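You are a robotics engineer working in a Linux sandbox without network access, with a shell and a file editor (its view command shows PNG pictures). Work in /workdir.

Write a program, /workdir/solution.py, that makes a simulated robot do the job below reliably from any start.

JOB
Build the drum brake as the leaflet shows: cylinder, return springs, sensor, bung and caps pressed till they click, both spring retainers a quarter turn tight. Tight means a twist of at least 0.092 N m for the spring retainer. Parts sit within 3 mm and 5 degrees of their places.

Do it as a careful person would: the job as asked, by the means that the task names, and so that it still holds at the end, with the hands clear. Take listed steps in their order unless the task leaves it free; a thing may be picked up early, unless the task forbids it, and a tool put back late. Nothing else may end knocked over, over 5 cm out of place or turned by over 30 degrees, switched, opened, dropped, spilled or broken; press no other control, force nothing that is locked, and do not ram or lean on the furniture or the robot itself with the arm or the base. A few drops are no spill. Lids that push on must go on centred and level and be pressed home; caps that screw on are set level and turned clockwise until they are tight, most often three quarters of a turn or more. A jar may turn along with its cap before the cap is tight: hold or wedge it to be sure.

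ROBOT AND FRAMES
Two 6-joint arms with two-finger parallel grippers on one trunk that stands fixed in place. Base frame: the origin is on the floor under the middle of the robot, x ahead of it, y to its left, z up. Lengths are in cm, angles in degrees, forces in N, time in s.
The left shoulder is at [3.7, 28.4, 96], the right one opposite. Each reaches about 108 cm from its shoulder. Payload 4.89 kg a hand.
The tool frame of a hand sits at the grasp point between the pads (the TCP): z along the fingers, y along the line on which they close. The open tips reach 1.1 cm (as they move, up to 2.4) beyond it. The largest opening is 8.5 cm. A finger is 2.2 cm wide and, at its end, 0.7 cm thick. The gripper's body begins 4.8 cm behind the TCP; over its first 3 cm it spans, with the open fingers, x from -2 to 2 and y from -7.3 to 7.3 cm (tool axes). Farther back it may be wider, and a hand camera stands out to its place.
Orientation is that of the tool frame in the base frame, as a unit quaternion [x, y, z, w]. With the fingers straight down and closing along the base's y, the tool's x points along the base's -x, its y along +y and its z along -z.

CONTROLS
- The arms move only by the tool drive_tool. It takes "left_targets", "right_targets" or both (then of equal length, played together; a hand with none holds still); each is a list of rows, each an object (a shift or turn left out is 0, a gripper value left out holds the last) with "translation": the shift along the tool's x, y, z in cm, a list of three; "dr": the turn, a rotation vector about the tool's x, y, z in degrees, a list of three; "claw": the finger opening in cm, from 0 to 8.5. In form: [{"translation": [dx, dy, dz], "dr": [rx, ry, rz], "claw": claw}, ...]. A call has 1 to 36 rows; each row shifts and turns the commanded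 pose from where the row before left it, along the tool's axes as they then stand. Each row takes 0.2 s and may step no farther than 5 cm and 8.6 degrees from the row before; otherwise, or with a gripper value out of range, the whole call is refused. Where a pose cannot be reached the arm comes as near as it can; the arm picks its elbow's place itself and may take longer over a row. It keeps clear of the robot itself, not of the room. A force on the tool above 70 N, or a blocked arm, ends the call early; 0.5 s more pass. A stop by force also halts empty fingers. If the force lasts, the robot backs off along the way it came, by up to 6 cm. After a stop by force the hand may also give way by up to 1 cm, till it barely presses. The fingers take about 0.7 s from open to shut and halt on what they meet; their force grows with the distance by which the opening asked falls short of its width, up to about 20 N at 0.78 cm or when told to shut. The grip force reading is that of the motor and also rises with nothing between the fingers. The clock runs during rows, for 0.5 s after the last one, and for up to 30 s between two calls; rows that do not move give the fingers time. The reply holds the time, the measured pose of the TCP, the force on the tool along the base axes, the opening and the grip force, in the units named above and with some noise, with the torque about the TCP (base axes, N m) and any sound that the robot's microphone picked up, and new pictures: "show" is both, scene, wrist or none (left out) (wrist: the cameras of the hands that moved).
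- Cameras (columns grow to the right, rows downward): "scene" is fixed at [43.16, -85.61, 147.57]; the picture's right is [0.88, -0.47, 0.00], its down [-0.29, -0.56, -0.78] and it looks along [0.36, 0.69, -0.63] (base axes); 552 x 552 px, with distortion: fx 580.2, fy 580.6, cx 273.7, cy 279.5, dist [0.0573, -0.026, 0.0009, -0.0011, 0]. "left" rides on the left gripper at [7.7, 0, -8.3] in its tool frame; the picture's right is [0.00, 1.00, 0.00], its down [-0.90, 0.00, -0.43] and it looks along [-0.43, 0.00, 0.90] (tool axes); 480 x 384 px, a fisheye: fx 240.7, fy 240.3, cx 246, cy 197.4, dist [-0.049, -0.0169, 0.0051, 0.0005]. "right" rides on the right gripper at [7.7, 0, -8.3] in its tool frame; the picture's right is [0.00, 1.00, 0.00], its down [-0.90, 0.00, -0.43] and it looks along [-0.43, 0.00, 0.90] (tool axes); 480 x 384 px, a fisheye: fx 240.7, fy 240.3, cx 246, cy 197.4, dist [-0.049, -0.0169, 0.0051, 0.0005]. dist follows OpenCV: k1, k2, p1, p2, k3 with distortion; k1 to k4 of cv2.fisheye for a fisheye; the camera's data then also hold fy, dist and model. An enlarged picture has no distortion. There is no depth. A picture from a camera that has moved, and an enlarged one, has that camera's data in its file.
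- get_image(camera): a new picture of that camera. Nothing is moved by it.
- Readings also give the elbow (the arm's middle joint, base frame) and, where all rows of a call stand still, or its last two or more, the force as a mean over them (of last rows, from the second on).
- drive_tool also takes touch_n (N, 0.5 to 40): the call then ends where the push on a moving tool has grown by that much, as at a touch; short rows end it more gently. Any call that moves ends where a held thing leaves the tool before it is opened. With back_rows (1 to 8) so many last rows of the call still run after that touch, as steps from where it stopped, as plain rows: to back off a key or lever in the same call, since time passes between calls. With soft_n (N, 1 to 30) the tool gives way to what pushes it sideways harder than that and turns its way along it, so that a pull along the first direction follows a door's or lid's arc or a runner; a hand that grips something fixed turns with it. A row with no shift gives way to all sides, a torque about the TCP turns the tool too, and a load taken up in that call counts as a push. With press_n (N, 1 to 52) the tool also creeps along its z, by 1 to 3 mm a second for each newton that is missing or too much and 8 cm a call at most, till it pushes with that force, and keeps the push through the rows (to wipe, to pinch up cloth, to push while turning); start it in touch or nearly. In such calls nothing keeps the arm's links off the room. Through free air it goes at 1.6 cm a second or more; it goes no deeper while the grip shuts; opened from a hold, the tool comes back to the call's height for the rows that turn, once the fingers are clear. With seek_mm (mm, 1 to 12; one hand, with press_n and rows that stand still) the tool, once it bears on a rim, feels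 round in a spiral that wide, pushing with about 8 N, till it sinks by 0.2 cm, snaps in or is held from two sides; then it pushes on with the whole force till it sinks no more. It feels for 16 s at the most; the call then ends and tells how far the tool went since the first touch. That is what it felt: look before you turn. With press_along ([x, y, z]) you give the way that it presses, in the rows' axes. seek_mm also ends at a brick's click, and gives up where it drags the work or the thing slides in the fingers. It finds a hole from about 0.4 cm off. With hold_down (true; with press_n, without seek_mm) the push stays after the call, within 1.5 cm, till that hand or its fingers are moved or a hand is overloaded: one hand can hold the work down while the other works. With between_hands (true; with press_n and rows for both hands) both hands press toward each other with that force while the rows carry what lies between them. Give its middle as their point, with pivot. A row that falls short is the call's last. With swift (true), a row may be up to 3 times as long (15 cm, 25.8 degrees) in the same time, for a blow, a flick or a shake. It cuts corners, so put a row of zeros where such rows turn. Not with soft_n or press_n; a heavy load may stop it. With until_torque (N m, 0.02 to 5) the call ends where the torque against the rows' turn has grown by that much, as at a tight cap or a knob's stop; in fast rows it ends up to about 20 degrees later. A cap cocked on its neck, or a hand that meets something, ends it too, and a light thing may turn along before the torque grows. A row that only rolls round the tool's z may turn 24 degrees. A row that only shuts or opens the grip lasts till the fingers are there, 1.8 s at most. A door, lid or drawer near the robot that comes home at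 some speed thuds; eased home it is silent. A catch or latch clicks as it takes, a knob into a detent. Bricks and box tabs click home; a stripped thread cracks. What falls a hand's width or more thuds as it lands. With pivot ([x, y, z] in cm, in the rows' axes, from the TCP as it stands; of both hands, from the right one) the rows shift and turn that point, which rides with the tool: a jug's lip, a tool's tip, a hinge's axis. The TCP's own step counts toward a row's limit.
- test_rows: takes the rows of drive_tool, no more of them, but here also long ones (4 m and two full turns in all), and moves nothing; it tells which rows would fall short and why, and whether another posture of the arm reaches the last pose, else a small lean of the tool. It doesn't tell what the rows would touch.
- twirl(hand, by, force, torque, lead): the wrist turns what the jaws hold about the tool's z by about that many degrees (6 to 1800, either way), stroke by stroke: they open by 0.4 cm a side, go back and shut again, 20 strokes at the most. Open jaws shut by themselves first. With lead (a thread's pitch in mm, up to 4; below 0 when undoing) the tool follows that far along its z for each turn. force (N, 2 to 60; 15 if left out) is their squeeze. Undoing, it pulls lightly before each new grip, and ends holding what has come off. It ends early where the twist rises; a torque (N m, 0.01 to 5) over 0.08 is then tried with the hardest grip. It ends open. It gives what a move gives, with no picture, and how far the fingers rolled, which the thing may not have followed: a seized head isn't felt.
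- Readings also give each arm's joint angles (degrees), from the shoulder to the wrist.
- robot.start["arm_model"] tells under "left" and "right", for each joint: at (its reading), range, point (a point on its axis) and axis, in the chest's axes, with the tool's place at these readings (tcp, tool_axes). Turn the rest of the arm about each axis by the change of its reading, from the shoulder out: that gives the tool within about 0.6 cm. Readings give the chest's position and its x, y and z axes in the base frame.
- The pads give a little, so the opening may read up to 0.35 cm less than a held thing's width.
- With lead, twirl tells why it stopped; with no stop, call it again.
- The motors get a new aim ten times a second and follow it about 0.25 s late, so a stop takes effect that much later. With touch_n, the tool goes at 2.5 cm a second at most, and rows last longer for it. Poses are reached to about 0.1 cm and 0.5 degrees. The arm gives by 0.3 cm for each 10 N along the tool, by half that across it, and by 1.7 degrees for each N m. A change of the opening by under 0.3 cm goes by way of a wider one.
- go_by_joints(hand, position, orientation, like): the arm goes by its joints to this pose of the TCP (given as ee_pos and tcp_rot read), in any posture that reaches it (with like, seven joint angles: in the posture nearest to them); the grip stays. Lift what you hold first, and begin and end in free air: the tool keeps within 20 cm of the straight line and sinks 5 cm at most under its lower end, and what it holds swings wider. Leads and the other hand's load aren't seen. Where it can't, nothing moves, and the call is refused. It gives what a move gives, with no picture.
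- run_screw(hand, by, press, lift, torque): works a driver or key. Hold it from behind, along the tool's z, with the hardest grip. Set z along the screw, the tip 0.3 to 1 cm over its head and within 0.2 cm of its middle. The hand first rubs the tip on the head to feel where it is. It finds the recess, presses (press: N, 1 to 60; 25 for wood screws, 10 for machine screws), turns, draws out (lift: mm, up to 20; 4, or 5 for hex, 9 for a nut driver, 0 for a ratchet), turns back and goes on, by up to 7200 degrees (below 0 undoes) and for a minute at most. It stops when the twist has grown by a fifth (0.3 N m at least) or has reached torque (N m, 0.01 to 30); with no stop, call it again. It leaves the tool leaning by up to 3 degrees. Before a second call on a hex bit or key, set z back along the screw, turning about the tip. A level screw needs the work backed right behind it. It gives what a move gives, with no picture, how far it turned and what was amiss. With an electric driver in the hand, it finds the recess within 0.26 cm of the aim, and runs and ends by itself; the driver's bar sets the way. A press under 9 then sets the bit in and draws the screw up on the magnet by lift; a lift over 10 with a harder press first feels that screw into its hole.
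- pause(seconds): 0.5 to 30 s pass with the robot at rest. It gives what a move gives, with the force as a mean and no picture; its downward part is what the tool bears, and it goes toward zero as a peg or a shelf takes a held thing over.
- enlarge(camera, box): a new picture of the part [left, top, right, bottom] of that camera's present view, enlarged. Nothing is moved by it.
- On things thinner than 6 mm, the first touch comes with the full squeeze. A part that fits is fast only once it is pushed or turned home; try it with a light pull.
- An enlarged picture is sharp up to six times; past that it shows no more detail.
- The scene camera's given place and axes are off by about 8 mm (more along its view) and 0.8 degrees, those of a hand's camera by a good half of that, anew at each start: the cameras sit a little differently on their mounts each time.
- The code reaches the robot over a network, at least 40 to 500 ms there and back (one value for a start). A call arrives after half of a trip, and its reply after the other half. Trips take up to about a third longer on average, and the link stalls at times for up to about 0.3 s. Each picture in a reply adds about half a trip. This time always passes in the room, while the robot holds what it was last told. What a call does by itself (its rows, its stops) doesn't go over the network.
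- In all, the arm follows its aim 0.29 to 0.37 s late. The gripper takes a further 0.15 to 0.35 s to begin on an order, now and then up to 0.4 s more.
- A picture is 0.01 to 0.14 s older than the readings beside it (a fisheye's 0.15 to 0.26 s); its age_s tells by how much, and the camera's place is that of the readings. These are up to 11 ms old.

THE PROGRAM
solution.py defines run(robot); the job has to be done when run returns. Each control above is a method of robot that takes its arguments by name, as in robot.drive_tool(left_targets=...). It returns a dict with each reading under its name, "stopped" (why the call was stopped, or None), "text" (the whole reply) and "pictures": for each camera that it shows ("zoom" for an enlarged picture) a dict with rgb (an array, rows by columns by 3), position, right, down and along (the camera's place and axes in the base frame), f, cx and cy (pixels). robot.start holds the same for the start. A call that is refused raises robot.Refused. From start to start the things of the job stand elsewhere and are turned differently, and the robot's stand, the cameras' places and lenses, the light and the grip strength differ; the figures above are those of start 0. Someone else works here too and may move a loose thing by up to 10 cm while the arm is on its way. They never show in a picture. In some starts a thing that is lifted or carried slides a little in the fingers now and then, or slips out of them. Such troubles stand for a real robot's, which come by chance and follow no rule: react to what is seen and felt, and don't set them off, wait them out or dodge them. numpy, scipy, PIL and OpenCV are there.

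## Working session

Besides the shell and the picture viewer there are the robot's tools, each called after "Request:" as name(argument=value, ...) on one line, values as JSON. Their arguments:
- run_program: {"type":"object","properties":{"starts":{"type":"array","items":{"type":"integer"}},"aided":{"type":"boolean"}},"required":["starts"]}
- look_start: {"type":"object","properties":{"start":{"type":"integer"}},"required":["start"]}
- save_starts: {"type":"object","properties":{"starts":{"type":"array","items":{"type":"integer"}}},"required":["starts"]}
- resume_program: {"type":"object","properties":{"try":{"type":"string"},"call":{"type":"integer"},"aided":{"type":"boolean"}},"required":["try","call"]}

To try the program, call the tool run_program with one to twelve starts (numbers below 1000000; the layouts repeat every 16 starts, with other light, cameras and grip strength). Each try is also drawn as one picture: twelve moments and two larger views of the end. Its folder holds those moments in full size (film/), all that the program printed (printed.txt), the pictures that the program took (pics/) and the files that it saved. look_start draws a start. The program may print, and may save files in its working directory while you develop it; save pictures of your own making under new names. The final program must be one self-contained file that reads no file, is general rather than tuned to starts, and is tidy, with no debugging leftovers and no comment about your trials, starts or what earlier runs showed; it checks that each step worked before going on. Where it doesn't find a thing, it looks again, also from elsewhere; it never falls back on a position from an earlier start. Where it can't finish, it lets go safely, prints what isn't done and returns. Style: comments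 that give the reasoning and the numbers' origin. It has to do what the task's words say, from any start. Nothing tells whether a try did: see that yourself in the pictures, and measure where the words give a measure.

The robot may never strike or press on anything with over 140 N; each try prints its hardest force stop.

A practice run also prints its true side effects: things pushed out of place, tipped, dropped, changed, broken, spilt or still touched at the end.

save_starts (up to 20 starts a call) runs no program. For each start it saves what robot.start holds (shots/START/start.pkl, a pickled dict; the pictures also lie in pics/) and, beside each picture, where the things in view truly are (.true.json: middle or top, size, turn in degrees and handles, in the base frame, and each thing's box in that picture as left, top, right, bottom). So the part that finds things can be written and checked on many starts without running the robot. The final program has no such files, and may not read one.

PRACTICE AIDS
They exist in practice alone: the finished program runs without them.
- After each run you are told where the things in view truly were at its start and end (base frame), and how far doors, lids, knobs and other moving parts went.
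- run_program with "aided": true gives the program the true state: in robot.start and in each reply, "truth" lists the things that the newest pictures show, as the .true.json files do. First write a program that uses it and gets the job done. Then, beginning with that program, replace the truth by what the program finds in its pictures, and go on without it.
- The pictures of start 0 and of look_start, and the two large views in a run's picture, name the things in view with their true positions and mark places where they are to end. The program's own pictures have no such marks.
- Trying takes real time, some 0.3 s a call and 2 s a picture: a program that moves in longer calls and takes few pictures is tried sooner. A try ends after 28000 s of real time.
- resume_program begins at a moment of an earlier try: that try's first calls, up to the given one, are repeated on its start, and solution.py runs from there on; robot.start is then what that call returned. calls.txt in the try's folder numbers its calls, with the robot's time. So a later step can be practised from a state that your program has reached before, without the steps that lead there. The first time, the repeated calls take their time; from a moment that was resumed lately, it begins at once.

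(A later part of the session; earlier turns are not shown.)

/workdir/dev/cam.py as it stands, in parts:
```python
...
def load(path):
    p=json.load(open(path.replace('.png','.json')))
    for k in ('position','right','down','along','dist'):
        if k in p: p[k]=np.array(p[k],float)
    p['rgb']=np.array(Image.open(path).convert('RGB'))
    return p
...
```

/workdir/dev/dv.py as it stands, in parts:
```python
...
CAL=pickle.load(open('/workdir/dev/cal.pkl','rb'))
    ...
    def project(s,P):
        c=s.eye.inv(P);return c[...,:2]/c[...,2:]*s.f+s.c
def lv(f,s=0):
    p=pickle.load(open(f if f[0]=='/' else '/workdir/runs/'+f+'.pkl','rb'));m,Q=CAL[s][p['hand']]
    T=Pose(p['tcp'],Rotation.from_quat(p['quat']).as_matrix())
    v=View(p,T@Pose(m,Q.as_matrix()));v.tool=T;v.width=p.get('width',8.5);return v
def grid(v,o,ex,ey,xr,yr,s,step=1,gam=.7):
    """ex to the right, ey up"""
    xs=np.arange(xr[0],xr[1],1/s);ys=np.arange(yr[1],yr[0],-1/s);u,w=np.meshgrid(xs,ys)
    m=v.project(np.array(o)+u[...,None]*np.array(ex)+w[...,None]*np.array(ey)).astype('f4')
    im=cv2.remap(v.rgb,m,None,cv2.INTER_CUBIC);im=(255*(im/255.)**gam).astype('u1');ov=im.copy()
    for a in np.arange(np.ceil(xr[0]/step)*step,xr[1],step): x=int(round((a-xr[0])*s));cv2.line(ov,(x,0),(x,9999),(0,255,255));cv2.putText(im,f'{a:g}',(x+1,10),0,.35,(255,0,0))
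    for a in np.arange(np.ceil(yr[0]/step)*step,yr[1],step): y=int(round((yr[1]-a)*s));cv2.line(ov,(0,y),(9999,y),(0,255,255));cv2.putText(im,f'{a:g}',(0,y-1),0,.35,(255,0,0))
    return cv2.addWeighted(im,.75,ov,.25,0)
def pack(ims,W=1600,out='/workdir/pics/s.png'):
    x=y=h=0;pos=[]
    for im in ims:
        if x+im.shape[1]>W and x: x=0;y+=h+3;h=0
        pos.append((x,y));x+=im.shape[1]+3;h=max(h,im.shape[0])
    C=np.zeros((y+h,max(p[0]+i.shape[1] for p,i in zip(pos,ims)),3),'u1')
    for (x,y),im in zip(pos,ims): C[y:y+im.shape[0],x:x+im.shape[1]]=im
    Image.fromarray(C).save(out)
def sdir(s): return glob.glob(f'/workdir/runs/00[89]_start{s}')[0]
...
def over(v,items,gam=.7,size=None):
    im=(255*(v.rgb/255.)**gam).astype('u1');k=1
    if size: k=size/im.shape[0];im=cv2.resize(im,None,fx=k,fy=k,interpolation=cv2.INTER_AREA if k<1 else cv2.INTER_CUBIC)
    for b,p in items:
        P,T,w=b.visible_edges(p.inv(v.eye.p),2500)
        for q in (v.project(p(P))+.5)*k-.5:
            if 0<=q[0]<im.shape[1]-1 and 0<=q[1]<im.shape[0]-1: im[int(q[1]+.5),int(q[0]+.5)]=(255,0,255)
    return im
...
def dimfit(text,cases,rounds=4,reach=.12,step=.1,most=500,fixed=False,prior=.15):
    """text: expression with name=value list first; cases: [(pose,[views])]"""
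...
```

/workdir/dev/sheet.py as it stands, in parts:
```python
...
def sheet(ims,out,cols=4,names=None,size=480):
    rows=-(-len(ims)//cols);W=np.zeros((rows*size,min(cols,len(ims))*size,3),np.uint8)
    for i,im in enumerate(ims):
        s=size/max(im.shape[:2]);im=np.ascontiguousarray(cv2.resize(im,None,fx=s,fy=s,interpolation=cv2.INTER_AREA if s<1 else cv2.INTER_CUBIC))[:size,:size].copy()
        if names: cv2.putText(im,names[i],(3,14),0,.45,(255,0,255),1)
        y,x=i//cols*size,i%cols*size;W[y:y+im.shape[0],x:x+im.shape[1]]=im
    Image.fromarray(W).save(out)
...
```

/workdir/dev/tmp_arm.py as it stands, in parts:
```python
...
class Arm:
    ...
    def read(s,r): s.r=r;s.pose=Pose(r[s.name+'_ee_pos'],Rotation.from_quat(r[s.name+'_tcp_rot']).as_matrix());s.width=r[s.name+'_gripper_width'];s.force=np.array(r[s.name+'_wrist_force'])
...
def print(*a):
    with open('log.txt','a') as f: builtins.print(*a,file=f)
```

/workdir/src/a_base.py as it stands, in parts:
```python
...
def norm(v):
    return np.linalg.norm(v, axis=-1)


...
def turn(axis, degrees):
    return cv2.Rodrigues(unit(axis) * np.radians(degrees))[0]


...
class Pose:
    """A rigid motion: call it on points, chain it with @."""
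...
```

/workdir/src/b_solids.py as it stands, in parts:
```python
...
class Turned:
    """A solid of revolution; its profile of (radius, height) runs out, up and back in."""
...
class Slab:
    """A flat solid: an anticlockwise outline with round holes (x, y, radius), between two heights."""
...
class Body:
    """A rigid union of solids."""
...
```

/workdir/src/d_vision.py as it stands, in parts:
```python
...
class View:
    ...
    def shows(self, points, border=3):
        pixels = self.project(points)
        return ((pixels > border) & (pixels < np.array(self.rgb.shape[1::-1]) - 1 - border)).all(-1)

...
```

View /workdir/pics/a.png

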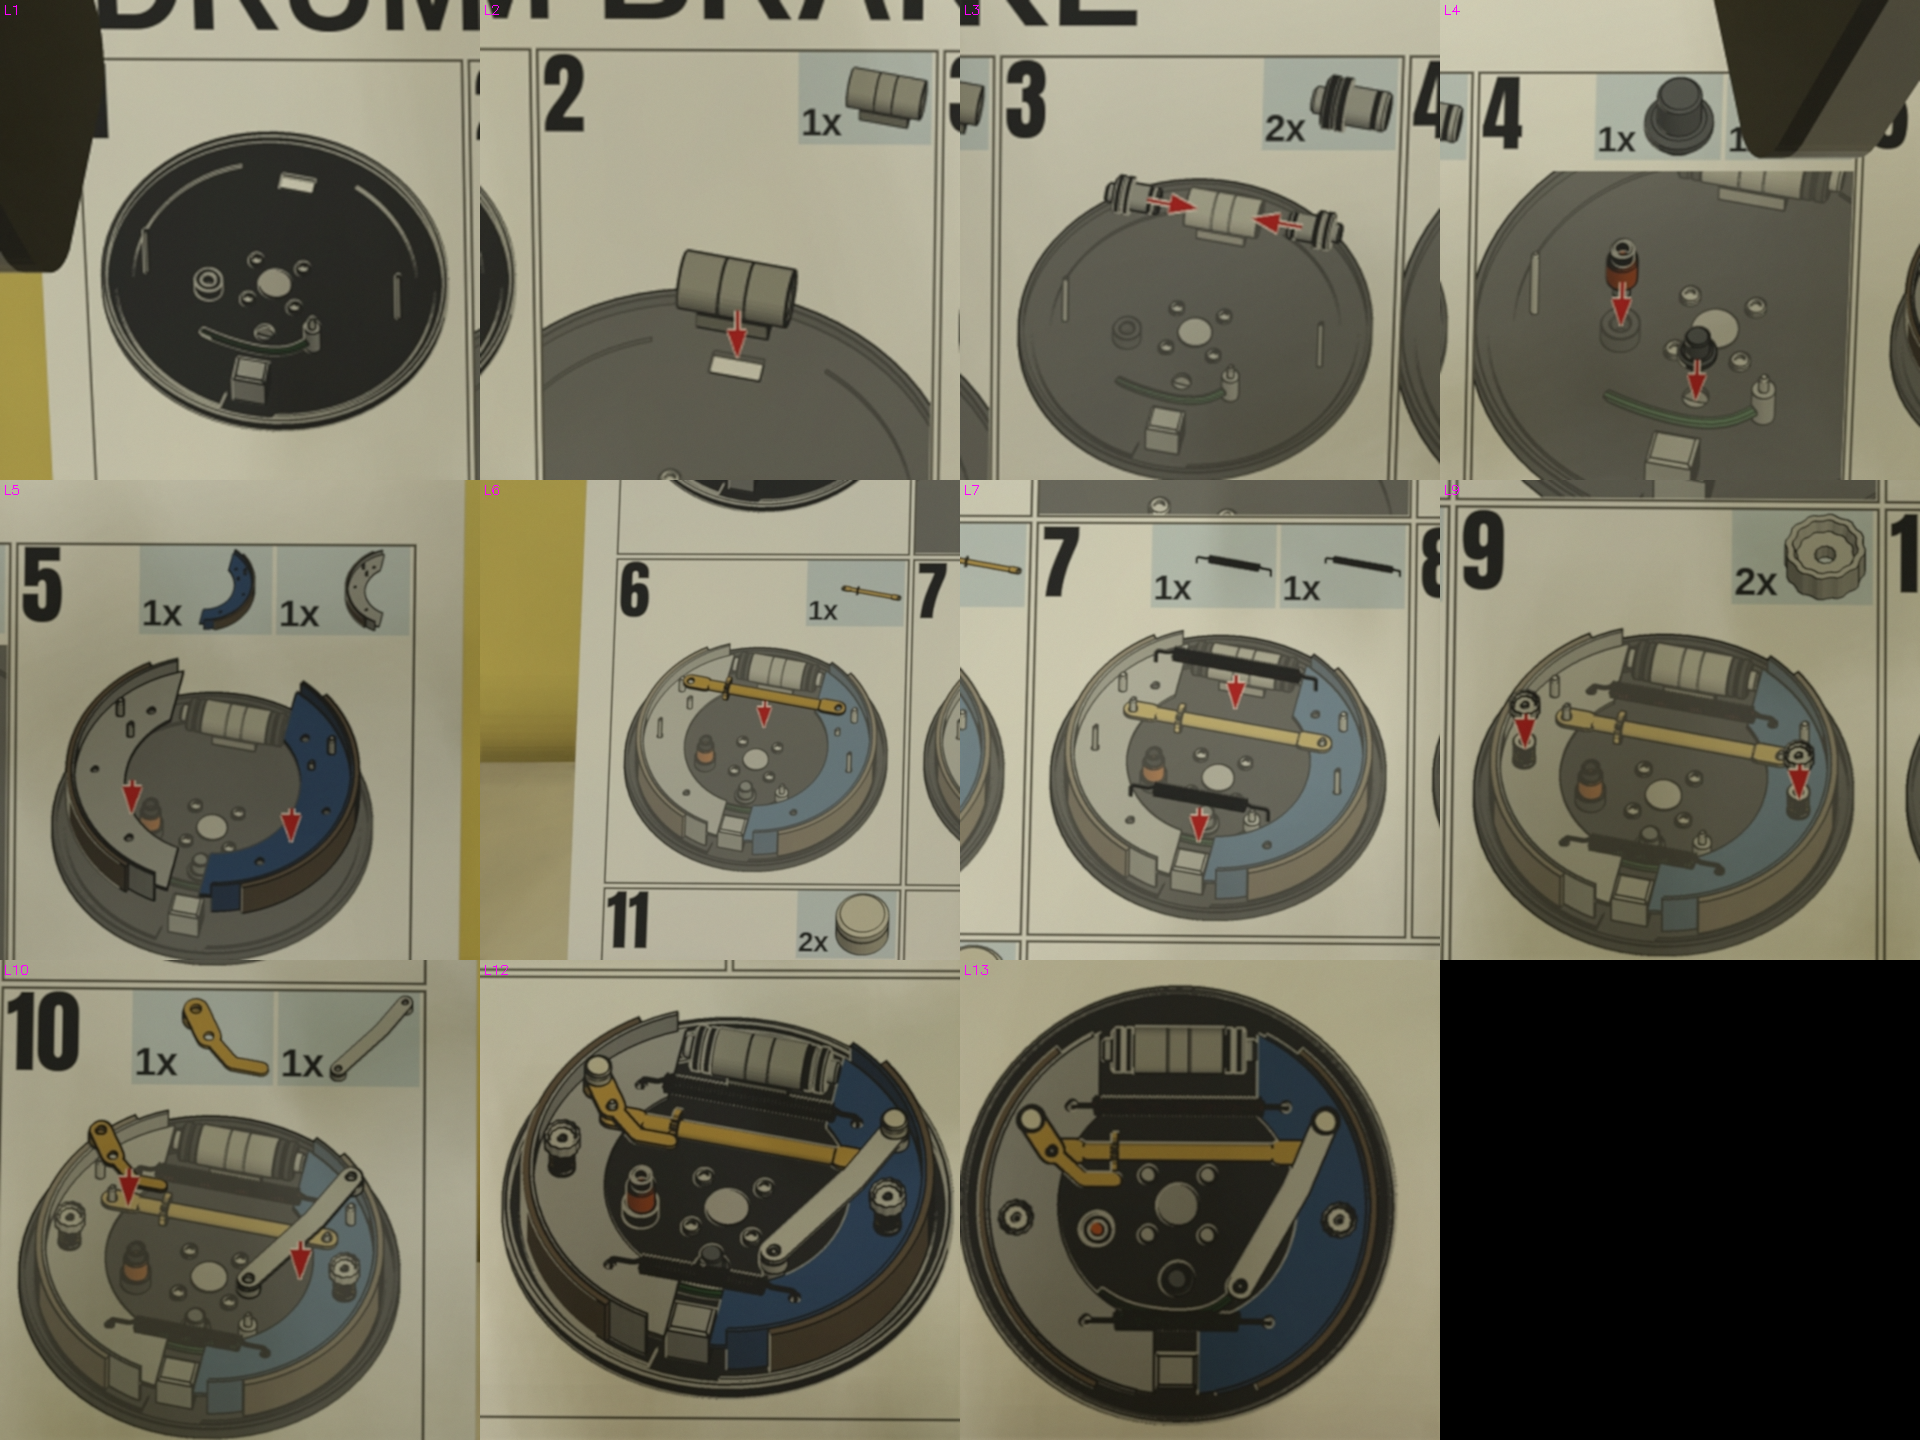

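View /workdir/pics/b.png

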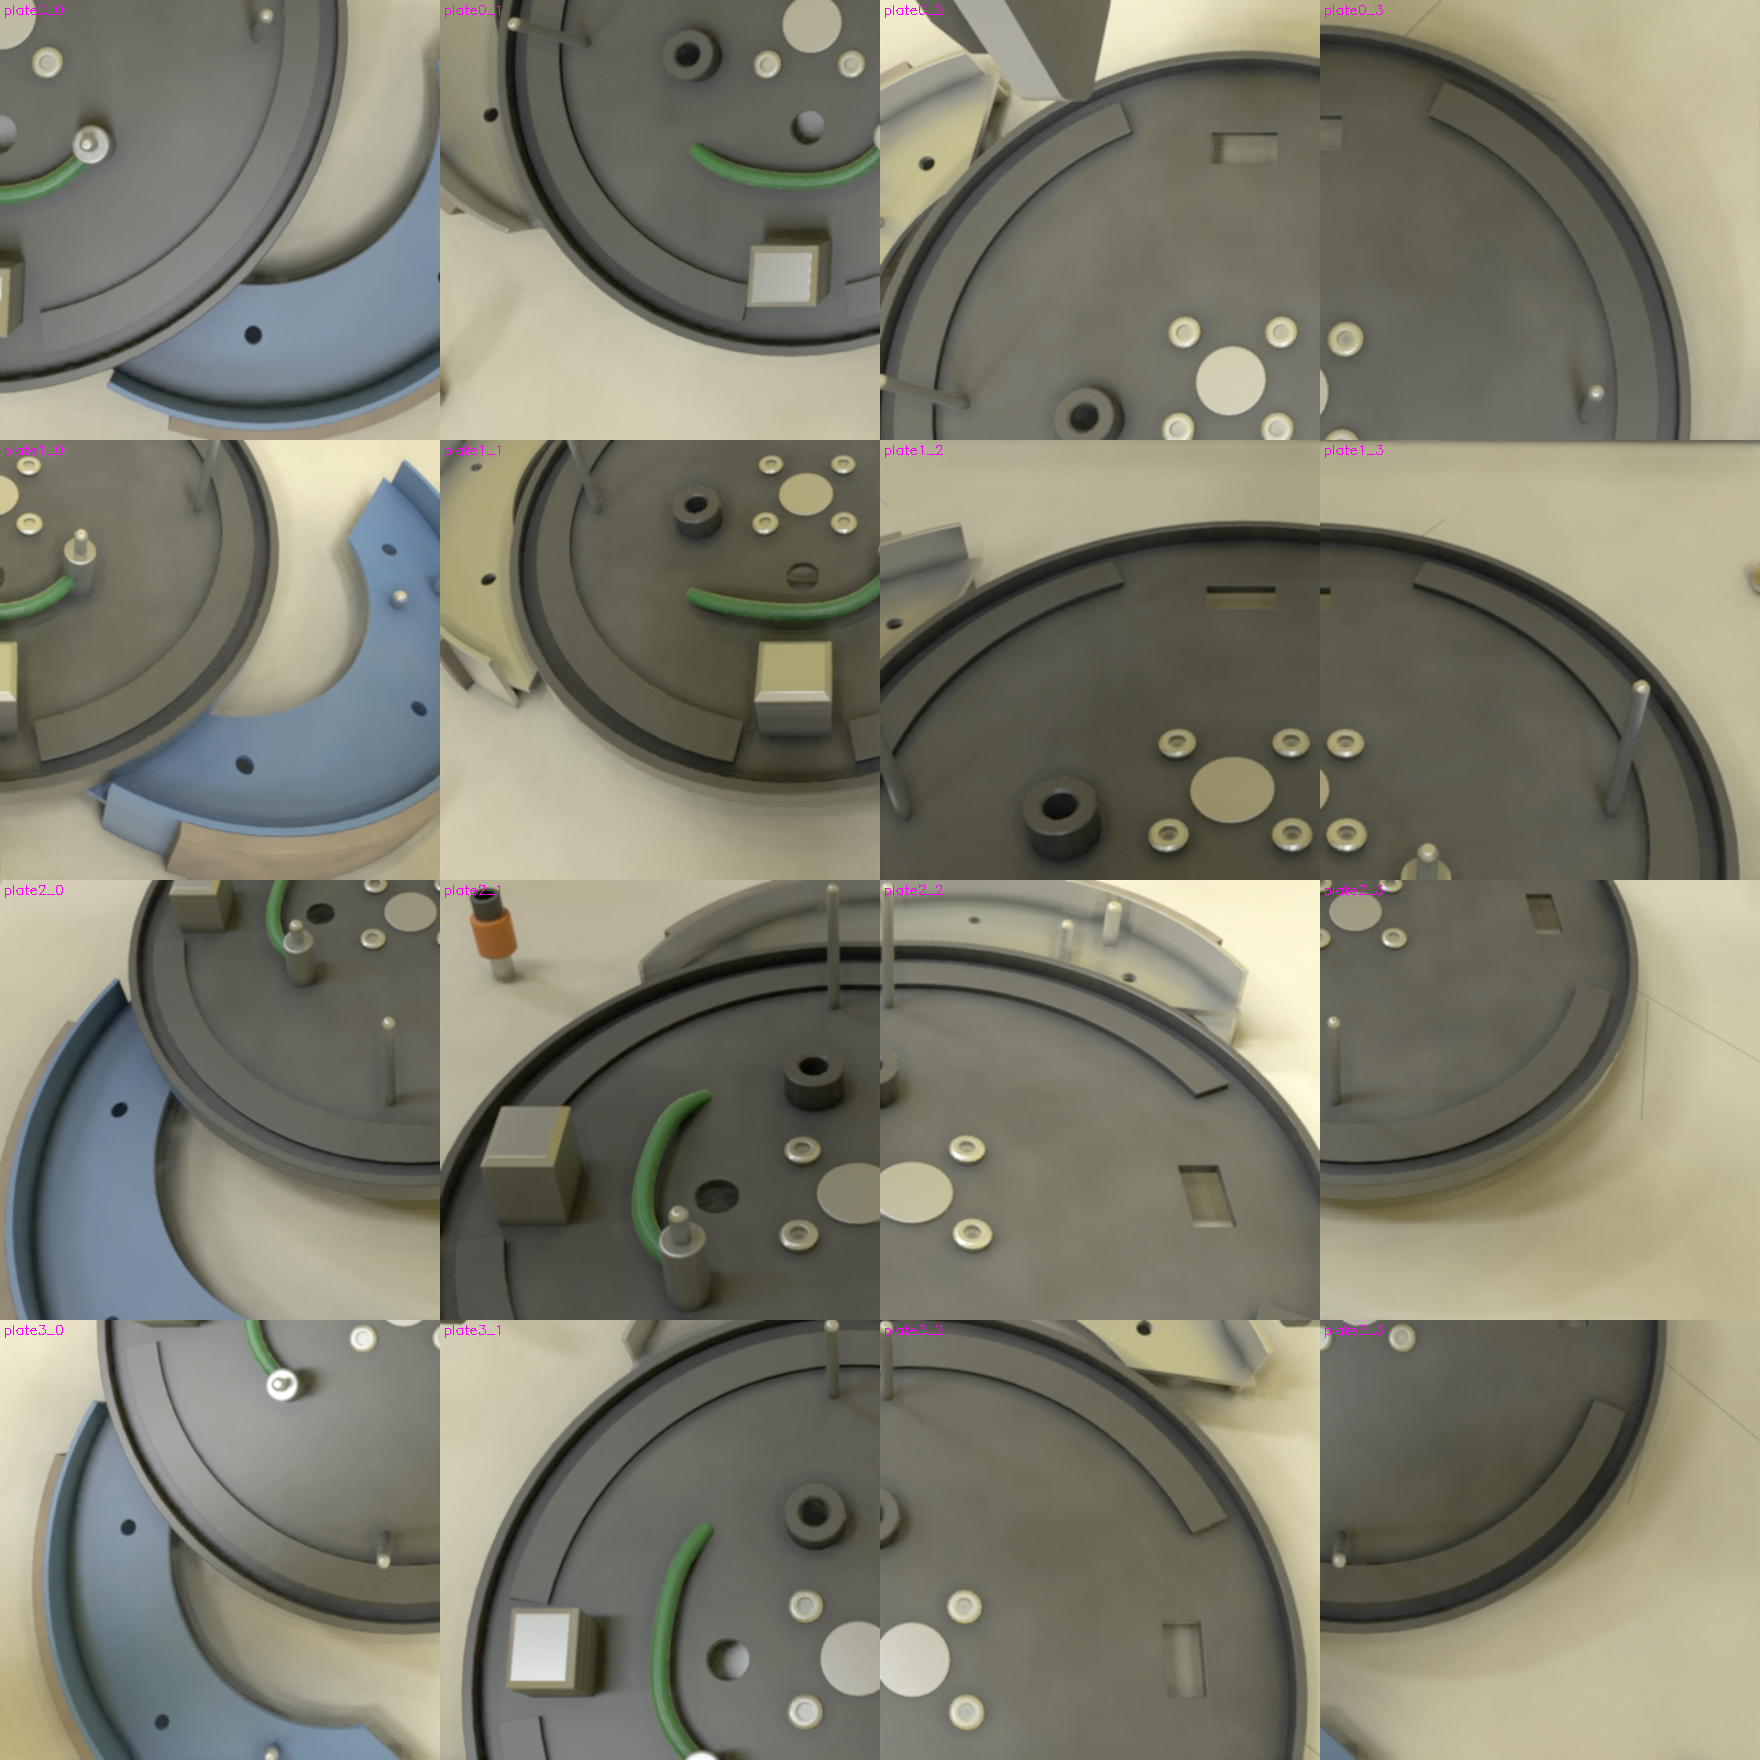

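```bash
cd /workdir/dev && python -c "
from dv import *
p=pickle.load(open('../runs/005_start0/plate0_0.pkl','rb'));print(p.keys())
print(CAL[0]['hub'],[CAL[s]['hub'] for s in range(16)])
for f in sorted(glob.glob('../runs/007_start0/wide*.pkl'))[:14]:
    v=lv(os.path.abspath(f));print(f[-10:],v.eye.p,v.f,v.fisheye is None)
"; cat ../runs/008_start0/solution.py; cat ../solution.py
```

```text
dict_keys(['position', 'right', 'down', 'along', 'f', 'cx', 'cy', 'age_s', 'rgb', 'hand', 'tcp', 'quat', 'box'])
[80.495 -1.001 77.145] [array([80.495, -1.001, 77.145]), array([ 79.936, -11.324,  76.941]), array([80.5  , -6.002, 77.143]), array([80.504,  4.005, 77.148]), array([ 80.503, -10.992,  77.164]), array([80.508, -5.997, 77.112]), array([80.498, -1.004, 77.139]), array([80.489, -0.993, 77.156]), array([85.501, -6.006, 77.156]), array([80.497, -6.001, 77.103]), array([80.506,  4.008, 77.124]), array([ 80.489, -10.996,  77.139]), array([85.496, -5.997, 77.155]), array([80.502, -1.006, 77.124]), array([80.489, -5.998, 77.144]), array([80.501, -5.993, 77.152])]
left01.pkl [74.626  0.322 96.376] [247.4 247.4] True
left02.pkl [ 60.35    1.915 103.362] [510.7 510.7] True
left05.pkl [75.334 -4.115 96.83 ] [242.3 242.3] True
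left06.pkl [ 69.118 -12.297 105.072] [421.6 421.6] True
left09.pkl [80.111 -2.707 97.887] [288. 288.] True
left10.pkl [ 83.118 -11.877 104.429] [476.7 476.7] True
left13.pkl [77.113 -4.891 97.218] [255.5 255.5] True
left14.pkl [ 70.534 -12.43  103.857] [411.5 411.5] True
left17.pkl [77.965 -0.954 97.657] [224.9 224.9] True
left18.pkl [77.253 -0.952 99.537] [260.1 260.1] True
left21.pkl [77.512  4.513 97.448] [293.9 293.9] True
left22.pkl [ 73.24    7.755 108.42 ] [515.2 515.2] True
left25.pkl [80.655  8.262 95.223] [159. 159.] True
left26.pkl [ 81.653  21.034 102.878] [434.9 434.9] True
exec(open('/workdir/dev/tmp_arm.py').read())
def run(robot):
    print(time.time())
    A=[Arm(robot,'left'),Arm(robot,'right')]
    home=lambda a:Pose([60,42*a.side,106],DOWN)
    for a in A: a.go(home(a))
    g=np.stack(np.meshgrid(np.arange(50,120,.25),np.arange(-35,35,.25),[77.15],indexing='ij'),-1)[:,:,0]
    for a in A:
        for j,y in enumerate((50,30,10)):
            y=y*a.side-3
            a.go(Pose([80,y,106],turn(Y,-0)@DOWN))
            v=a.wide(f'wide_{a.name}{j}')
            for i,x in enumerate((66,86,106)):
                for k,dy in enumerate((-10,10)):
                    a.zoom(np.array([[x+u,y+dy+w,75] for u in(-11,11) for w in(-11,11)]),f'tile_{a.name}{j}{i}{k}')
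        print(a.ik(a.pose),a.r[a.name+'_joint angles'])
        m=v.project(g).astype('f4');im=cv2.remap(v.rgb,m,None,cv2.INTER_LINEAR).max(2).astype('f4')
        K=np.zeros((101,101),'f4');cv2.circle(K,(50,50),49,1,-1)
        sc=cv2.matchTemplate(im,K,cv2.TM_CCORR);sc[:25]=1e12;i,j=np.unravel_index(sc.argmin(),sc.shape);C=g[i+50,j+50];print('plate',C)
        for i,(d,az,el,off,roll) in enumerate(((30,0,75,10,0),(15,0,80,20,0),(15,60,55,-10,0),(28,70,50,15,0),(16,20,40,0,40),(15,-30,60,10,-40),(30,-10,50,-5,-30))):
            a.go(a.viewpose(C,d,-az*a.side,el,off,roll*a.side));print(a.ik(a.pose),a.r[a.name+'_joint angles'])
            a.zoom(ball(C,4),f'cal_{a.name}{i}')
            if d>20:a.zoom(C+13*bearing(np.arange(0,360,30.)),f'plate_{a.name}{i}')
        a.go(home(a))
    print(time.time())
exec(open('/workdir/dev/tmp_arm.py').read())
def run(robot):
    L,R=Arm(robot,'left'),Arm(robot,'right')
    R.go(Pose([75,-30,90],DOWN),still=0);print(R.pose.p)
    for i in range(5): R.read(robot.pause(seconds=.5));print(R.r['time_s'],R.pose.p)
    print(robot.enlarge(camera='right',box=[0,0,100,100]).keys())
    for ax in range(3):
        o=[]
        for i in range(24):
            R.read(robot.drive_tool(right_targets=[{'translation':(np.eye(3)[ax]*(.025 if i<12 else -.025)).tolist()}]));o.append(R.pose.p)
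        print((np.array(o)-[75,-30,90]).T)
    o=[]
    for w in (6,5,4,3.5,3.3,3,2,1,0,2,4): R.read(robot.drive_tool(right_targets=[{'claw':w}]));o.append((w,R.width,R.r['right_gripper_force'],R.r['time_s']))
    print(o)
    C=np.array([66,-12,100.])
    L.go(L.viewpose(C+[0,0,2],32,-90,5,20).shifted([0,8,0]).turned(turn(Z,40),C))
    L.go(L.viewpose(C+[0,0,2],30,-50,0,20))
    for yaw in (-50,40,130):
        R.go(Pose(C,turn(Z,yaw)@DOWN))
        for w in ((8.5,6,4,2,0) if yaw==130 else (2,)):
            R.read(robot.drive_tool(right_targets=[{'claw':w},{},{}]));L.read(R.r)
            print(yaw,w,R.width,R.pose.p.tolist(),R.r['right_tcp_rot'])
            L.zoom(ball(C+[0,0,3],8),f'g{yaw}_{w}')
            if w==2:L.zoom(ball(C+[0,0,6],13),f'G{yaw}_{w}');L.zoom(ball(C,3.5),f'f{yaw}_{w}');R.wide(f'own{yaw}')
```

```bash
cd /workdir/dev && cat > fit2.py <<'E'
from dv import *
views=[lv(f'005_start0/plate{i}_{j}') for i in range(4) for j in range(4)]+[lv(os.path.abspath(f)) for f in sorted(glob.glob('../runs/007_start0/*.pkl'))]
B0=Pose([80.5,-1,77],turn(Z,-90))
def ring(a,b,lo,hi,at=(0,0)): return Turned([(a,lo),(b,lo),(b,hi),(a,hi)],(*at,0))
import dv;dv.ring=ring
T=[]
def do(t,**k):
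    B,_=dimfit(t,[(B0,views)],rounds=6,fixed=True,most=300,reach=.2,**k);T.append((B,B0))
do('px=9.2,py=-.8,pt=5.1,pr=.2,pp=.2;[peg(s*px,py,0,pt,pr,pp) for s in(1,-1)]')
do('x=-4.6,y=-1.4,a=.47,b=1.05,h=1.2,z=0.1;[ring(a,b,z,h,(x,y))]')
do('x=0,y=-4.2,a=.68,z=0.1;[Slab([(-30,-30),(30,-30),(30,30),(-30,30)],z-.3,z,[(x,y,a)])] and [Turned([(a,z-.3),(a+.01,z-.3),(a+.01,z),(a,z)],(x,y,0))]')
do('x=3.55,y=-4.55,a=.6,h=2.4,r=.27,t=3.6,p=.2,z=0.1;[rod((x,y,z),(x,y,h),a),peg(x,y,h,t,r,p)]')
do('x=1.2,y=-10.3,v=-8.3,h=3.3,z=0.1;[Box((-x,x),(y,v),(z,h))]')
do('x=1.25,y=8.1,v=9.3,z=0.1;[Box((-x,x),(y,v),(z-.01,z))]')
do('a=10.1,b=11.5,h=.3,f=-80,g=66;[Slab([*arc((0,0),b,f,g),*arc((0,0),a,g,f)],h-.2,h),Slab([*arc((0,0),b,180-g,180-f),*arc((0,0),a,180-f,180-g)],h-.2,h)]',step=.3)
do('a=12.2,b=12.5,h=.8,l=-.3,z=0;[Turned([(0,l),(b,l),(b,h),(a,h),(a,z),(0,z)])]',step=.3)
do('x=1.7,a=.25,b=.55,h=.25;[ring(a,b,0.1,h,(i*x,j*x)) for i in(1,-1) for j in(1,-1)]')
do('b=1.2,h=.15;[rod((0,0,h-.02),(0,0,h),b)]')
sheet([over(views[i],T,.6)[::-1,::-1] for i in(4,5,6,7,9,10)],'../pics/s.png',3,size=560)
E
time python fit2.py
```

```text
px=9.224, py=-0.784, pt=5.192, pr=0.197, pp=0.273 [] [array([80.5, -1. , 77. ])]
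x=-4.588, y=-1.411, a=0.474, b=0.975, h=1.114, z=-0.035 [] [array([80.5, -1. , 77. ])]
x=0.002, y=-4.207, a=0.667, z=-0.028 [] [array([80.5, -1. , 77. ])]
x=3.611, y=-4.609, a=0.595, h=2.274, r=0.233, t=3.522, p=0.294, z=-0.098 [] [array([80.5, -1. , 77. ])]
x=1.230, y=-10.367, v=-8.412, h=3.109, z=0.123 [] [array([80.5, -1. , 77. ])]
x=1.253, y=8.188, v=9.465, z=-0.091 [] [array([80.5, -1. , 77. ])]
a=10.165, b=11.502, h=0.268, f=-79.744, g=65.856 [] [array([80.5, -1. , 77. ])]
a=12.124, b=12.449, h=0.583, l=-0.412, z=-0.119 [] [array([80.5, -1. , 77. ])]
x=1.702, a=0.272, b=0.532, h=0.233 [] [array([80.5, -1. , 77. ])]
b=1.208, h=0.118 [] [array([80.5, -1. , 77. ])]
real	0m8.485s
user	0m8.416s
sys	0m0.222s
```

View /workdir/pics/s.png

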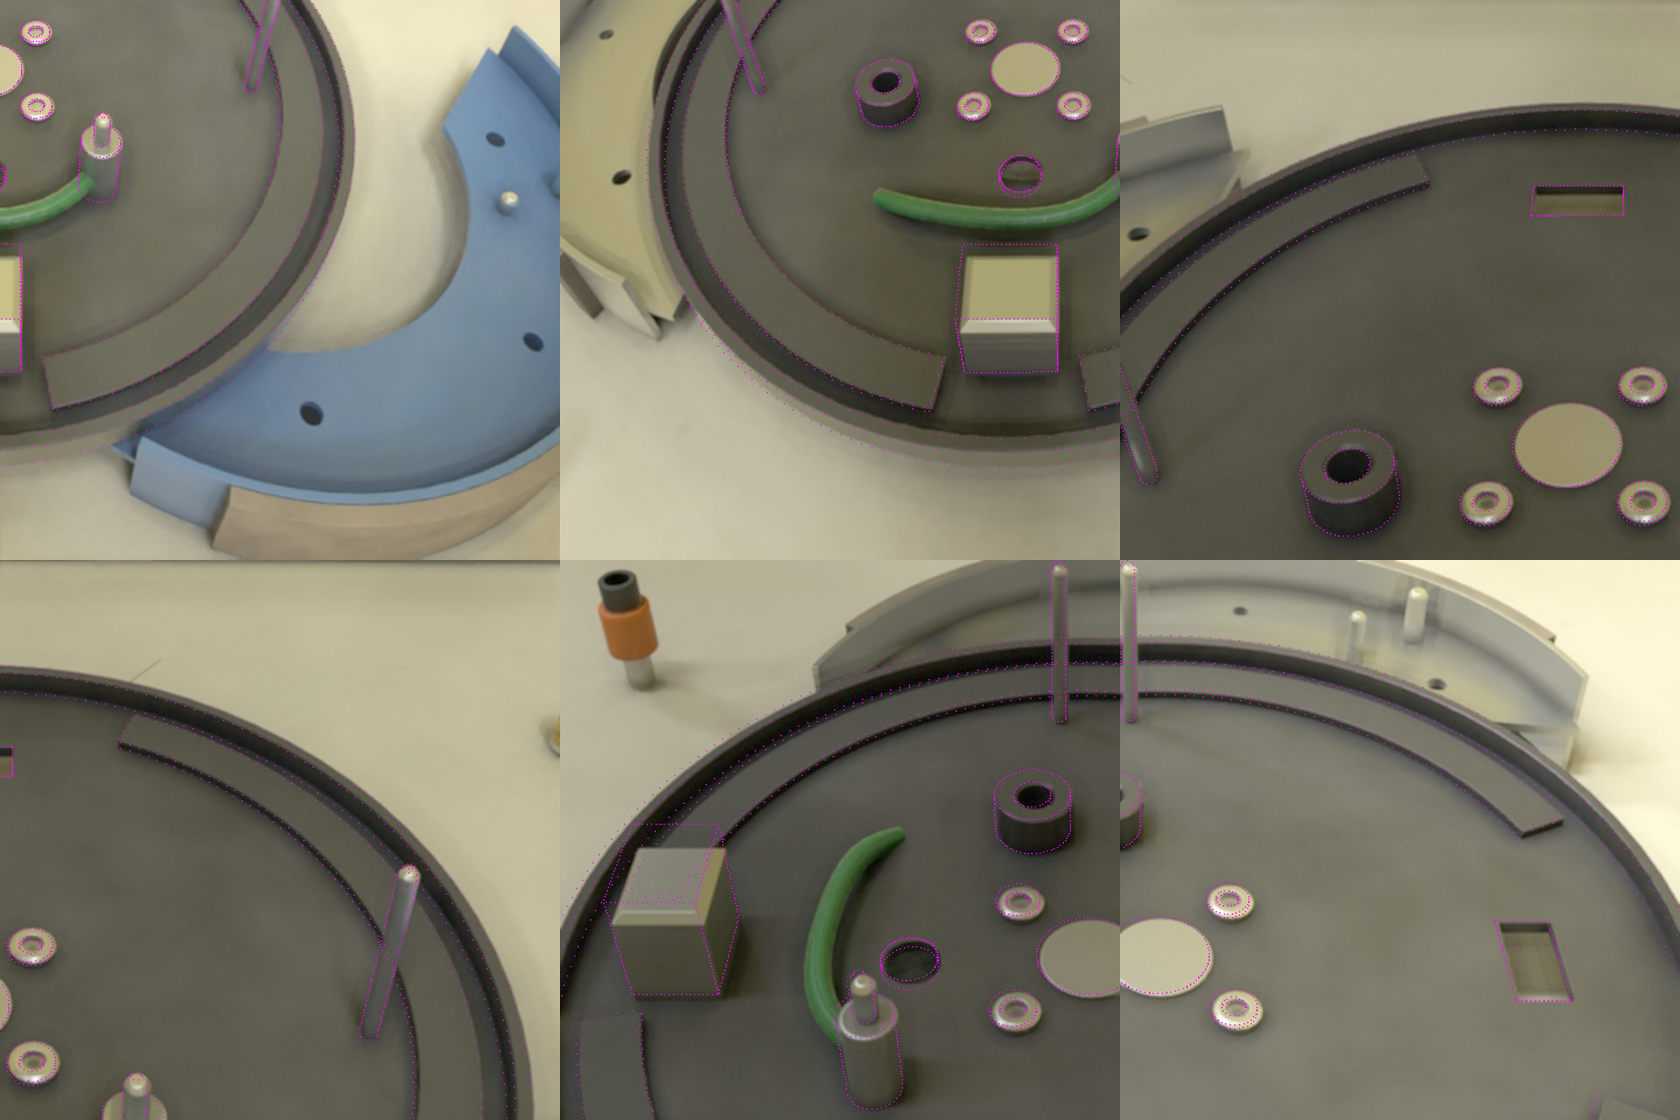

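```bash
cd /workdir/dev && cat > fit3.py <<'E'
from dv import *
import dv
views=[lv(f'006_start0/blue{i}') for i in (0,1)]+[lv(f'005_start0/plate{i}_0') for i in range(4)]+[lv(os.path.abspath(f)) for f in sorted(glob.glob('../runs/007_start0/wide*.pkl'))]
P=Pose([73.5,-14.8,74],turn(Z,-130))@Pose([-6.35,.43,0])
ims=[grid(views[0],P([0,0,2.05]),P.R[:,0],P.R[:,1],(0,12.5),(-12,11),42),grid(views[0],P([0,0,3.8]),P.R[:,0],P.R[:,1],(0,12.5),(-12,11),42),views[1].rgb[::-1,::-1]]
pack(ims)
E
time python fit3.py
```

```text
real	0m1.170s
user	0m1.268s
sys	0m0.093s
```

View /workdir/pics/s.png

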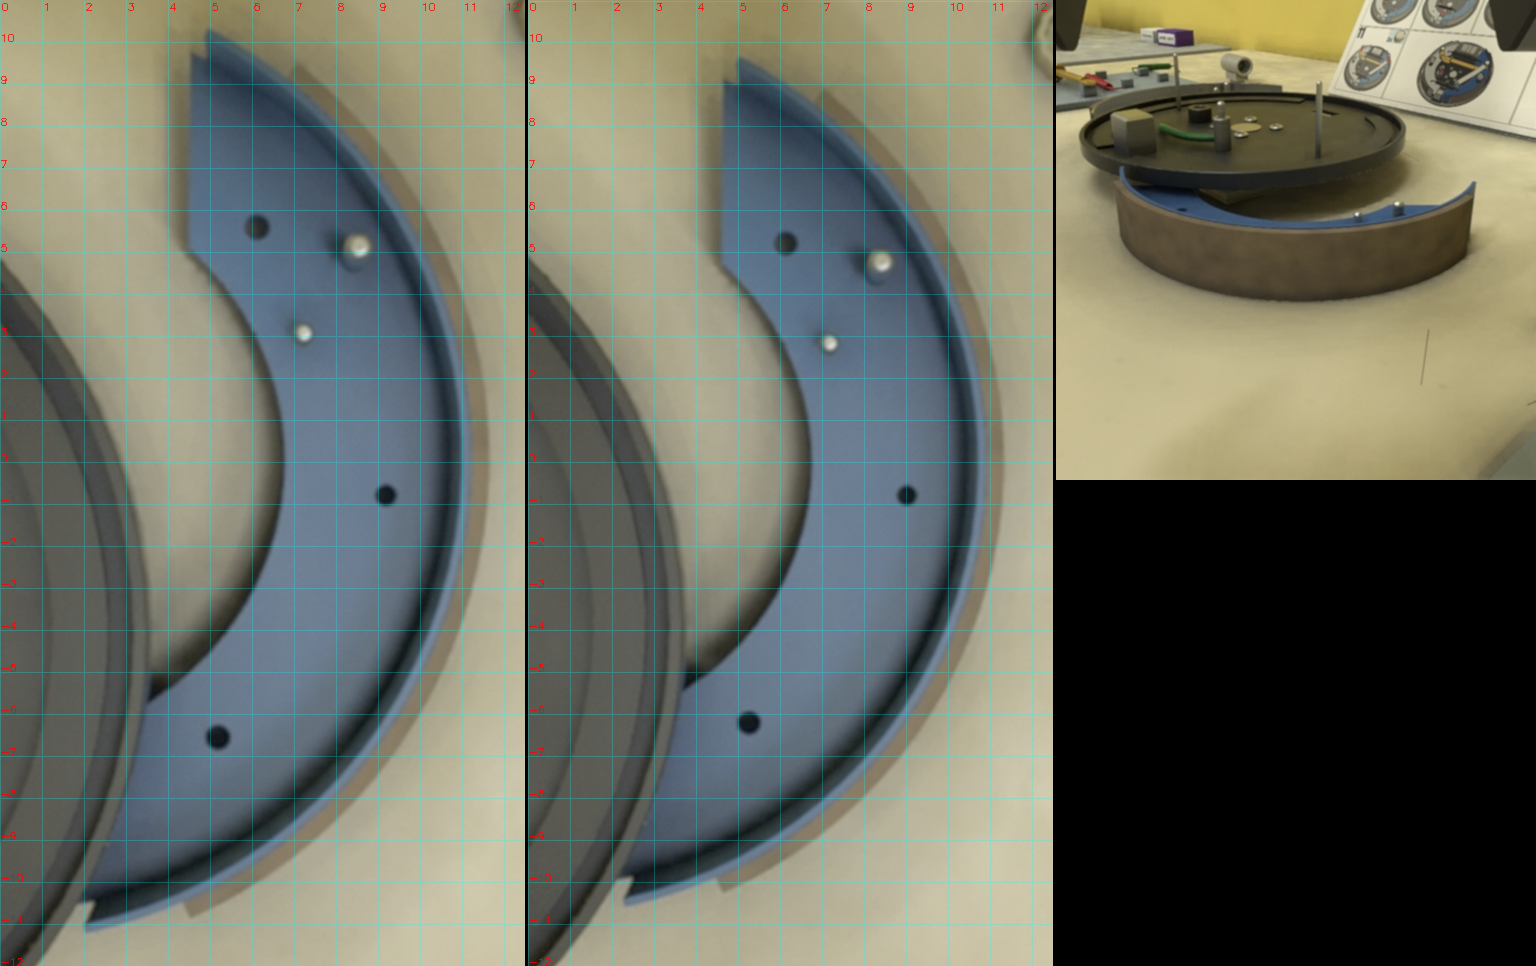

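```bash
cd /workdir/dev && cat >> dv.py <<'E'
def truth(s):
    return json.load(open(glob.glob(f'/workdir/shots/{s%16}/pics/*scene*.true.json')[0]))['things']
def ring(a,b,lo,hi,at=(0,0)): return Turned([(a,lo),(b,lo),(b,hi),(a,hi)],(*at,0))
E
cat > fit3.py <<'E'
from dv import *
import dv
cases=[]
plate=Body([rod((0,0,-.4),(0,0,.6),12.5)],.5)
for s in (0,2,4,5,6,7,8,10,11,12,15):
    t=[t for t in truth(s) if t['name'].startswith('blue')][0]
    P=Pose([*t['centre'][:2],74],turn(Z,t['yaw']))@Pose([-6.35,.43,0])
    vs=[lv(f,s) for f in glob.glob(sdir(s)+'/tile_right*.pkl')+glob.glob(sdir(s)+'/plate*.pkl')]
    if s==0: vs+=[lv(f'006_start0/blue{i}') for i in (0,1)]+[lv(f'005_start0/plate{i}_0') for i in range(4)]
    vs=[v for v in vs if v.shows(P(np.c_[arc((0,0),9,-70,60),np.full(len(arc((0,0),9,-70,60)),2)])).mean()>.4]
    for v in vs: v.screens=[(plate,Pose([*CAL[s]['hub'][:2],77]))]
    cases.append((P,vs));print(s,len(vs),end='; ')
text='''ri=6.78,a=10.6,b=10.85,c=11.35,f=-78,g=62,lf=-66,lg=51,l0=.1,l1=3.7,w0=1.75,w1=2.05,e0=1.25,e1=4.5,h=.26,sx=6.1,sy=5.6,tx=5.2,ty=-6.55,sr=.3,px=7.2,py=3,pt=3.3,pr=.23,qx=8.4,qy=4.8,qt=4,qr=.3;[
Slab([*arc((0,0),a,-np.degrees(np.arccos(e0/a)),np.degrees(np.arccos(e1/a))),*arc((0,0),ri,np.degrees(np.arccos(e1/ri)),-np.degrees(np.arccos(e0/ri)))],w0,w1,[(9.2,-.8,h),(sx,sy,sr),(tx,ty,sr)]),
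Slab([*arc((0,0),b,f,g),*arc((0,0),a,g,f)],0,3.8),Slab([*arc((0,0),c,lf,lg),*arc((0,0),b,lg,lf)],l0,l1),peg(px,py,w1,pt,pr,.2),peg(qx,qy,w1,qt,qr,.2)]'''
B,ps=dimfit(text,cases,rounds=6,reach=.25,step=.15,most=900)
ims=[over(v,[(B,ps[0])],.6)[::-1,::-1] for v in cases[0][1][-6:-2]]+[over(cases[k][1][0],[(B,ps[k])],.6)[::-1,::-1] for k in (2,3)]
sheet(ims,'../pics/s.png',3,size=560)
E
time python fit3.py
```

```text
0 12; 2 6; 4 6; 5 7; 6 3; 7 10; 8 3; 10 6; 11 4; 12 8; 15 8; ri=6.790, a=10.768, b=10.977, c=11.407, f=-77.900, g=62.696, lf=-65.972, lg=51.783, l0=0.310, l1=3.776, w0=2.179, w1=2.194, e0=1.243, e1=4.479, h=0.259, sx=6.113, sy=5.607, tx=5.204, ty=-6.607, sr=0.301, px=7.224, py=2.985, pt=3.178, pr=0.208, qx=8.405, qy=4.792, qt=4.191, qr=0.275 [0.58 0.62 0.61 0.64 0.67 0.63 0.58 0.56 0.59 0.63 0.61] [array([ 77.9  , -10.247,  73.743]), array([ 79.453, -21.905,  73.658])]
real	0m14.662s
user	0m20.711s
sys	0m0.326s
```

View /workdir/pics/s.png

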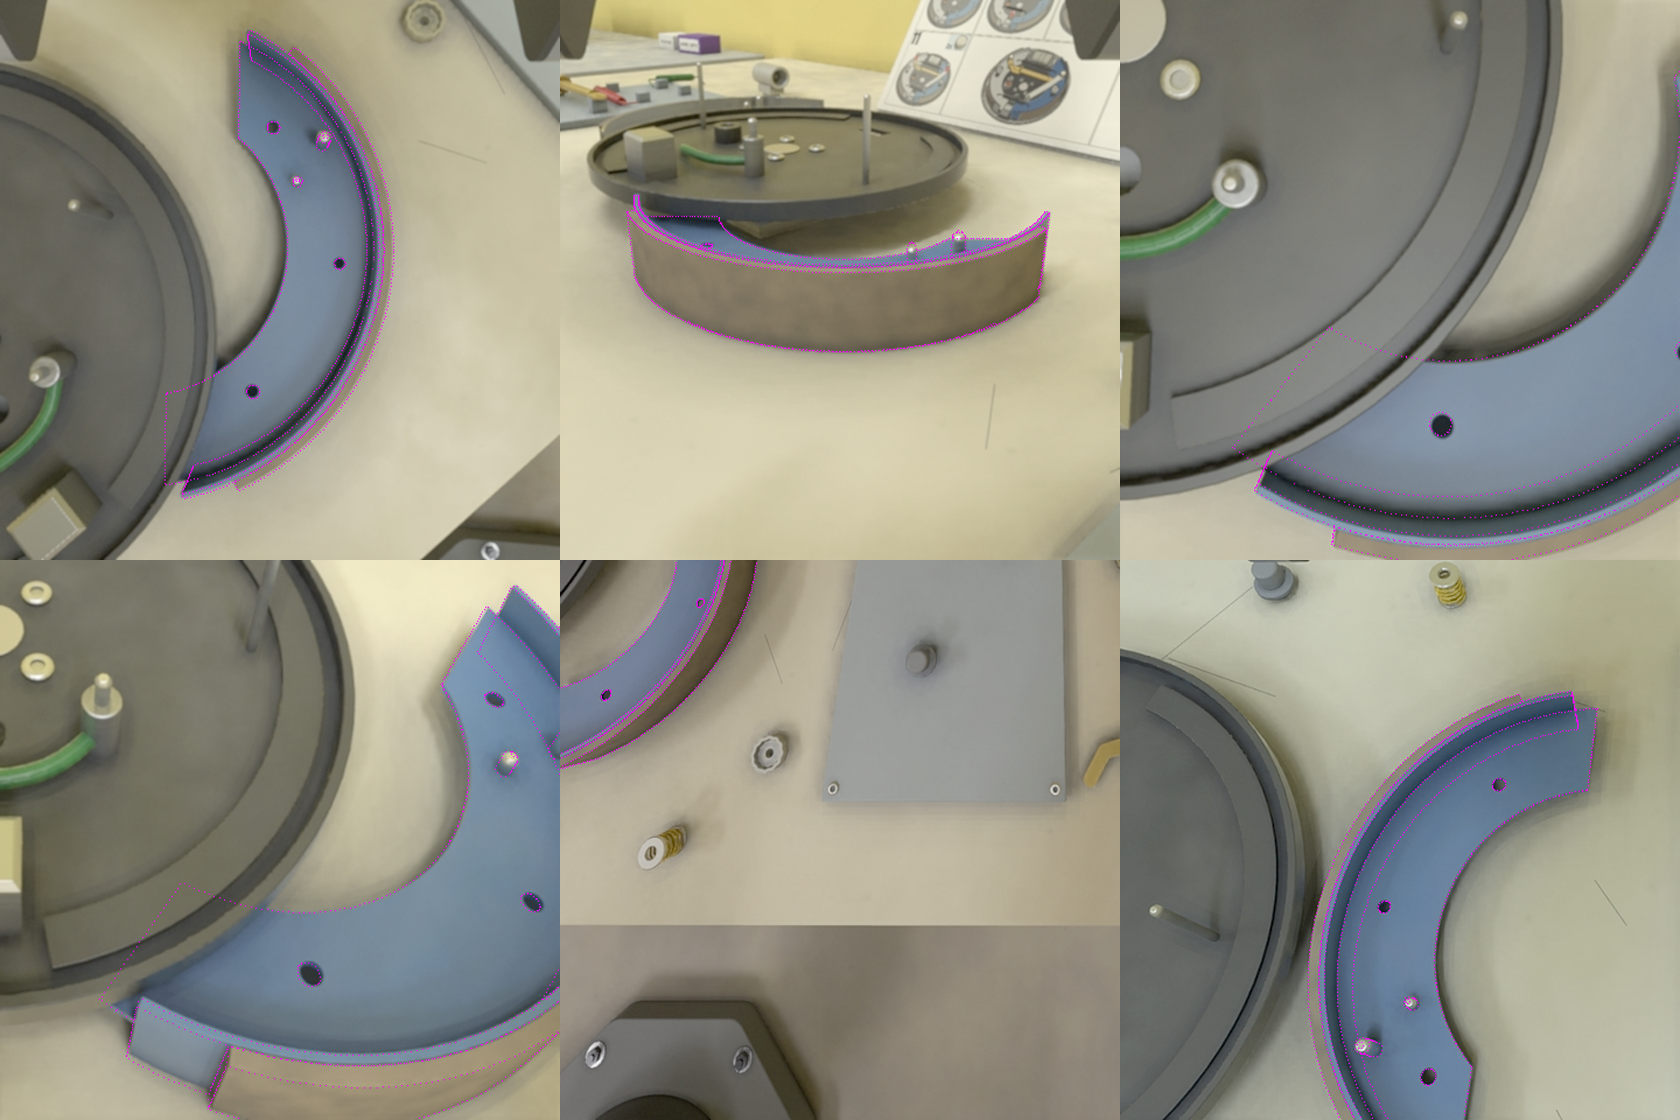

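```bash
cd /workdir/dev && python - <<'E'
import re
t=open('fit3.py').read()
t=t.replace("a=10.6,b=10.85,c=11.35,f=-78,g=62,lf=-66,lg=51,l0=.1,l1=3.7,w0=1.75,w1=2.05","a=10.75,b=11,c=11.4,f=-78,g=63,lf=-66,lg=52,l0=.1,l1=3.4,H=3.5,w1=1.9").replace('w0,w1,[','w1-.3,w1,[').replace('0,3.8)','0,H)').replace('pt=3.3','pt=2.9').replace('qt=4','qt=3.85').replace('reach=.25','reach=.15')
t=t.replace("ims=[over","print(np.array([p([7,0,0])[2] for p in ps]))\nims=[over")
open('fit3.py','w').write(t)
E
python fit3.py
python - <<'E'
import sys;sys.path.insert(0,'/workdir/dev')
from dv import *
# median tray mosaics at high resolution
res=30
ims=[]
for side,yr in (('left',(27,48)),('right',(-46,-27))):
    xs=np.arange(17,-19,-1/res);ys=np.arange(yr[1],yr[0],-1/res);st=[]
    for s in (0,2,4,5,6,7,8,9,10,11,12,13,15):
        hub=CAL[s]['hub'];G=np.stack(np.meshgrid(xs+hub[0],ys+hub[1],[75.],indexing='ij'),-1)[:,:,0];best=np.full(G.shape[:2],1e9);out=np.zeros(G.shape,'u1')
        for f in sorted(glob.glob(sdir(s)+f'/tile_{side}*.pkl')):
            v=lv(f,s);m=v.project(G).astype('f4');c=norm((G-v.eye.p)[...,:2])+.001*np.abs(m-240).max(-1);c[np.abs(m-239.5).max(-1)>238]=1e9
            k=c<best;out[k]=cv2.remap(v.rgb,m,None,cv2.INTER_LINEAR)[k];best[k]=c[k]
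        st.append(out)
    im=np.ascontiguousarray(st[3]);ov=im.copy()
    for a in range(yr[0],yr[1]): x=int((yr[1]-a)*res);cv2.line(ov,(x,0),(x,9999),(0,255,255));cv2.putText(im,f'{-a}',(x+1,10),0,.35,(255,0,0))
    for a in range(-19,17): y=int((17-a)*res);cv2.line(ov,(0,y),(9999,y),(0,255,255));cv2.putText(im,f'{a}',(0,y-1),0,.35,(255,0,0))
    ims.append(cv2.addWeighted(im,.85,ov,.15,0))
pack(ims)
E
```

```text
0 12; 2 6; 4 6; 5 7; 6 3; 7 10; 8 3; 10 6; 11 4; 12 8; 15 8; ri=6.801, a=10.737, b=10.967, c=11.391, f=-77.924, g=62.800, lf=-65.995, lg=52.008, l0=0.067, l1=3.561, H=3.584, w1=2.003, e0=1.259, e1=4.491, h=0.260, sx=6.100, sy=5.602, tx=5.195, ty=-6.597, sr=0.304, px=7.209, py=2.974, pt=2.891, pr=0.222, qx=8.387, qy=4.788, qt=3.955, qr=0.277 [0.62 0.64 0.62 0.68 0.7  0.66 0.62 0.6  0.59 0.68 0.61] [array([ 77.89 , -10.238,  73.997]), array([ 79.449, -21.904,  73.96 ])]
[73.959 73.987 73.97  73.93  73.967 73.926 73.924 74.02  73.993 73.959 74.01 ]
```

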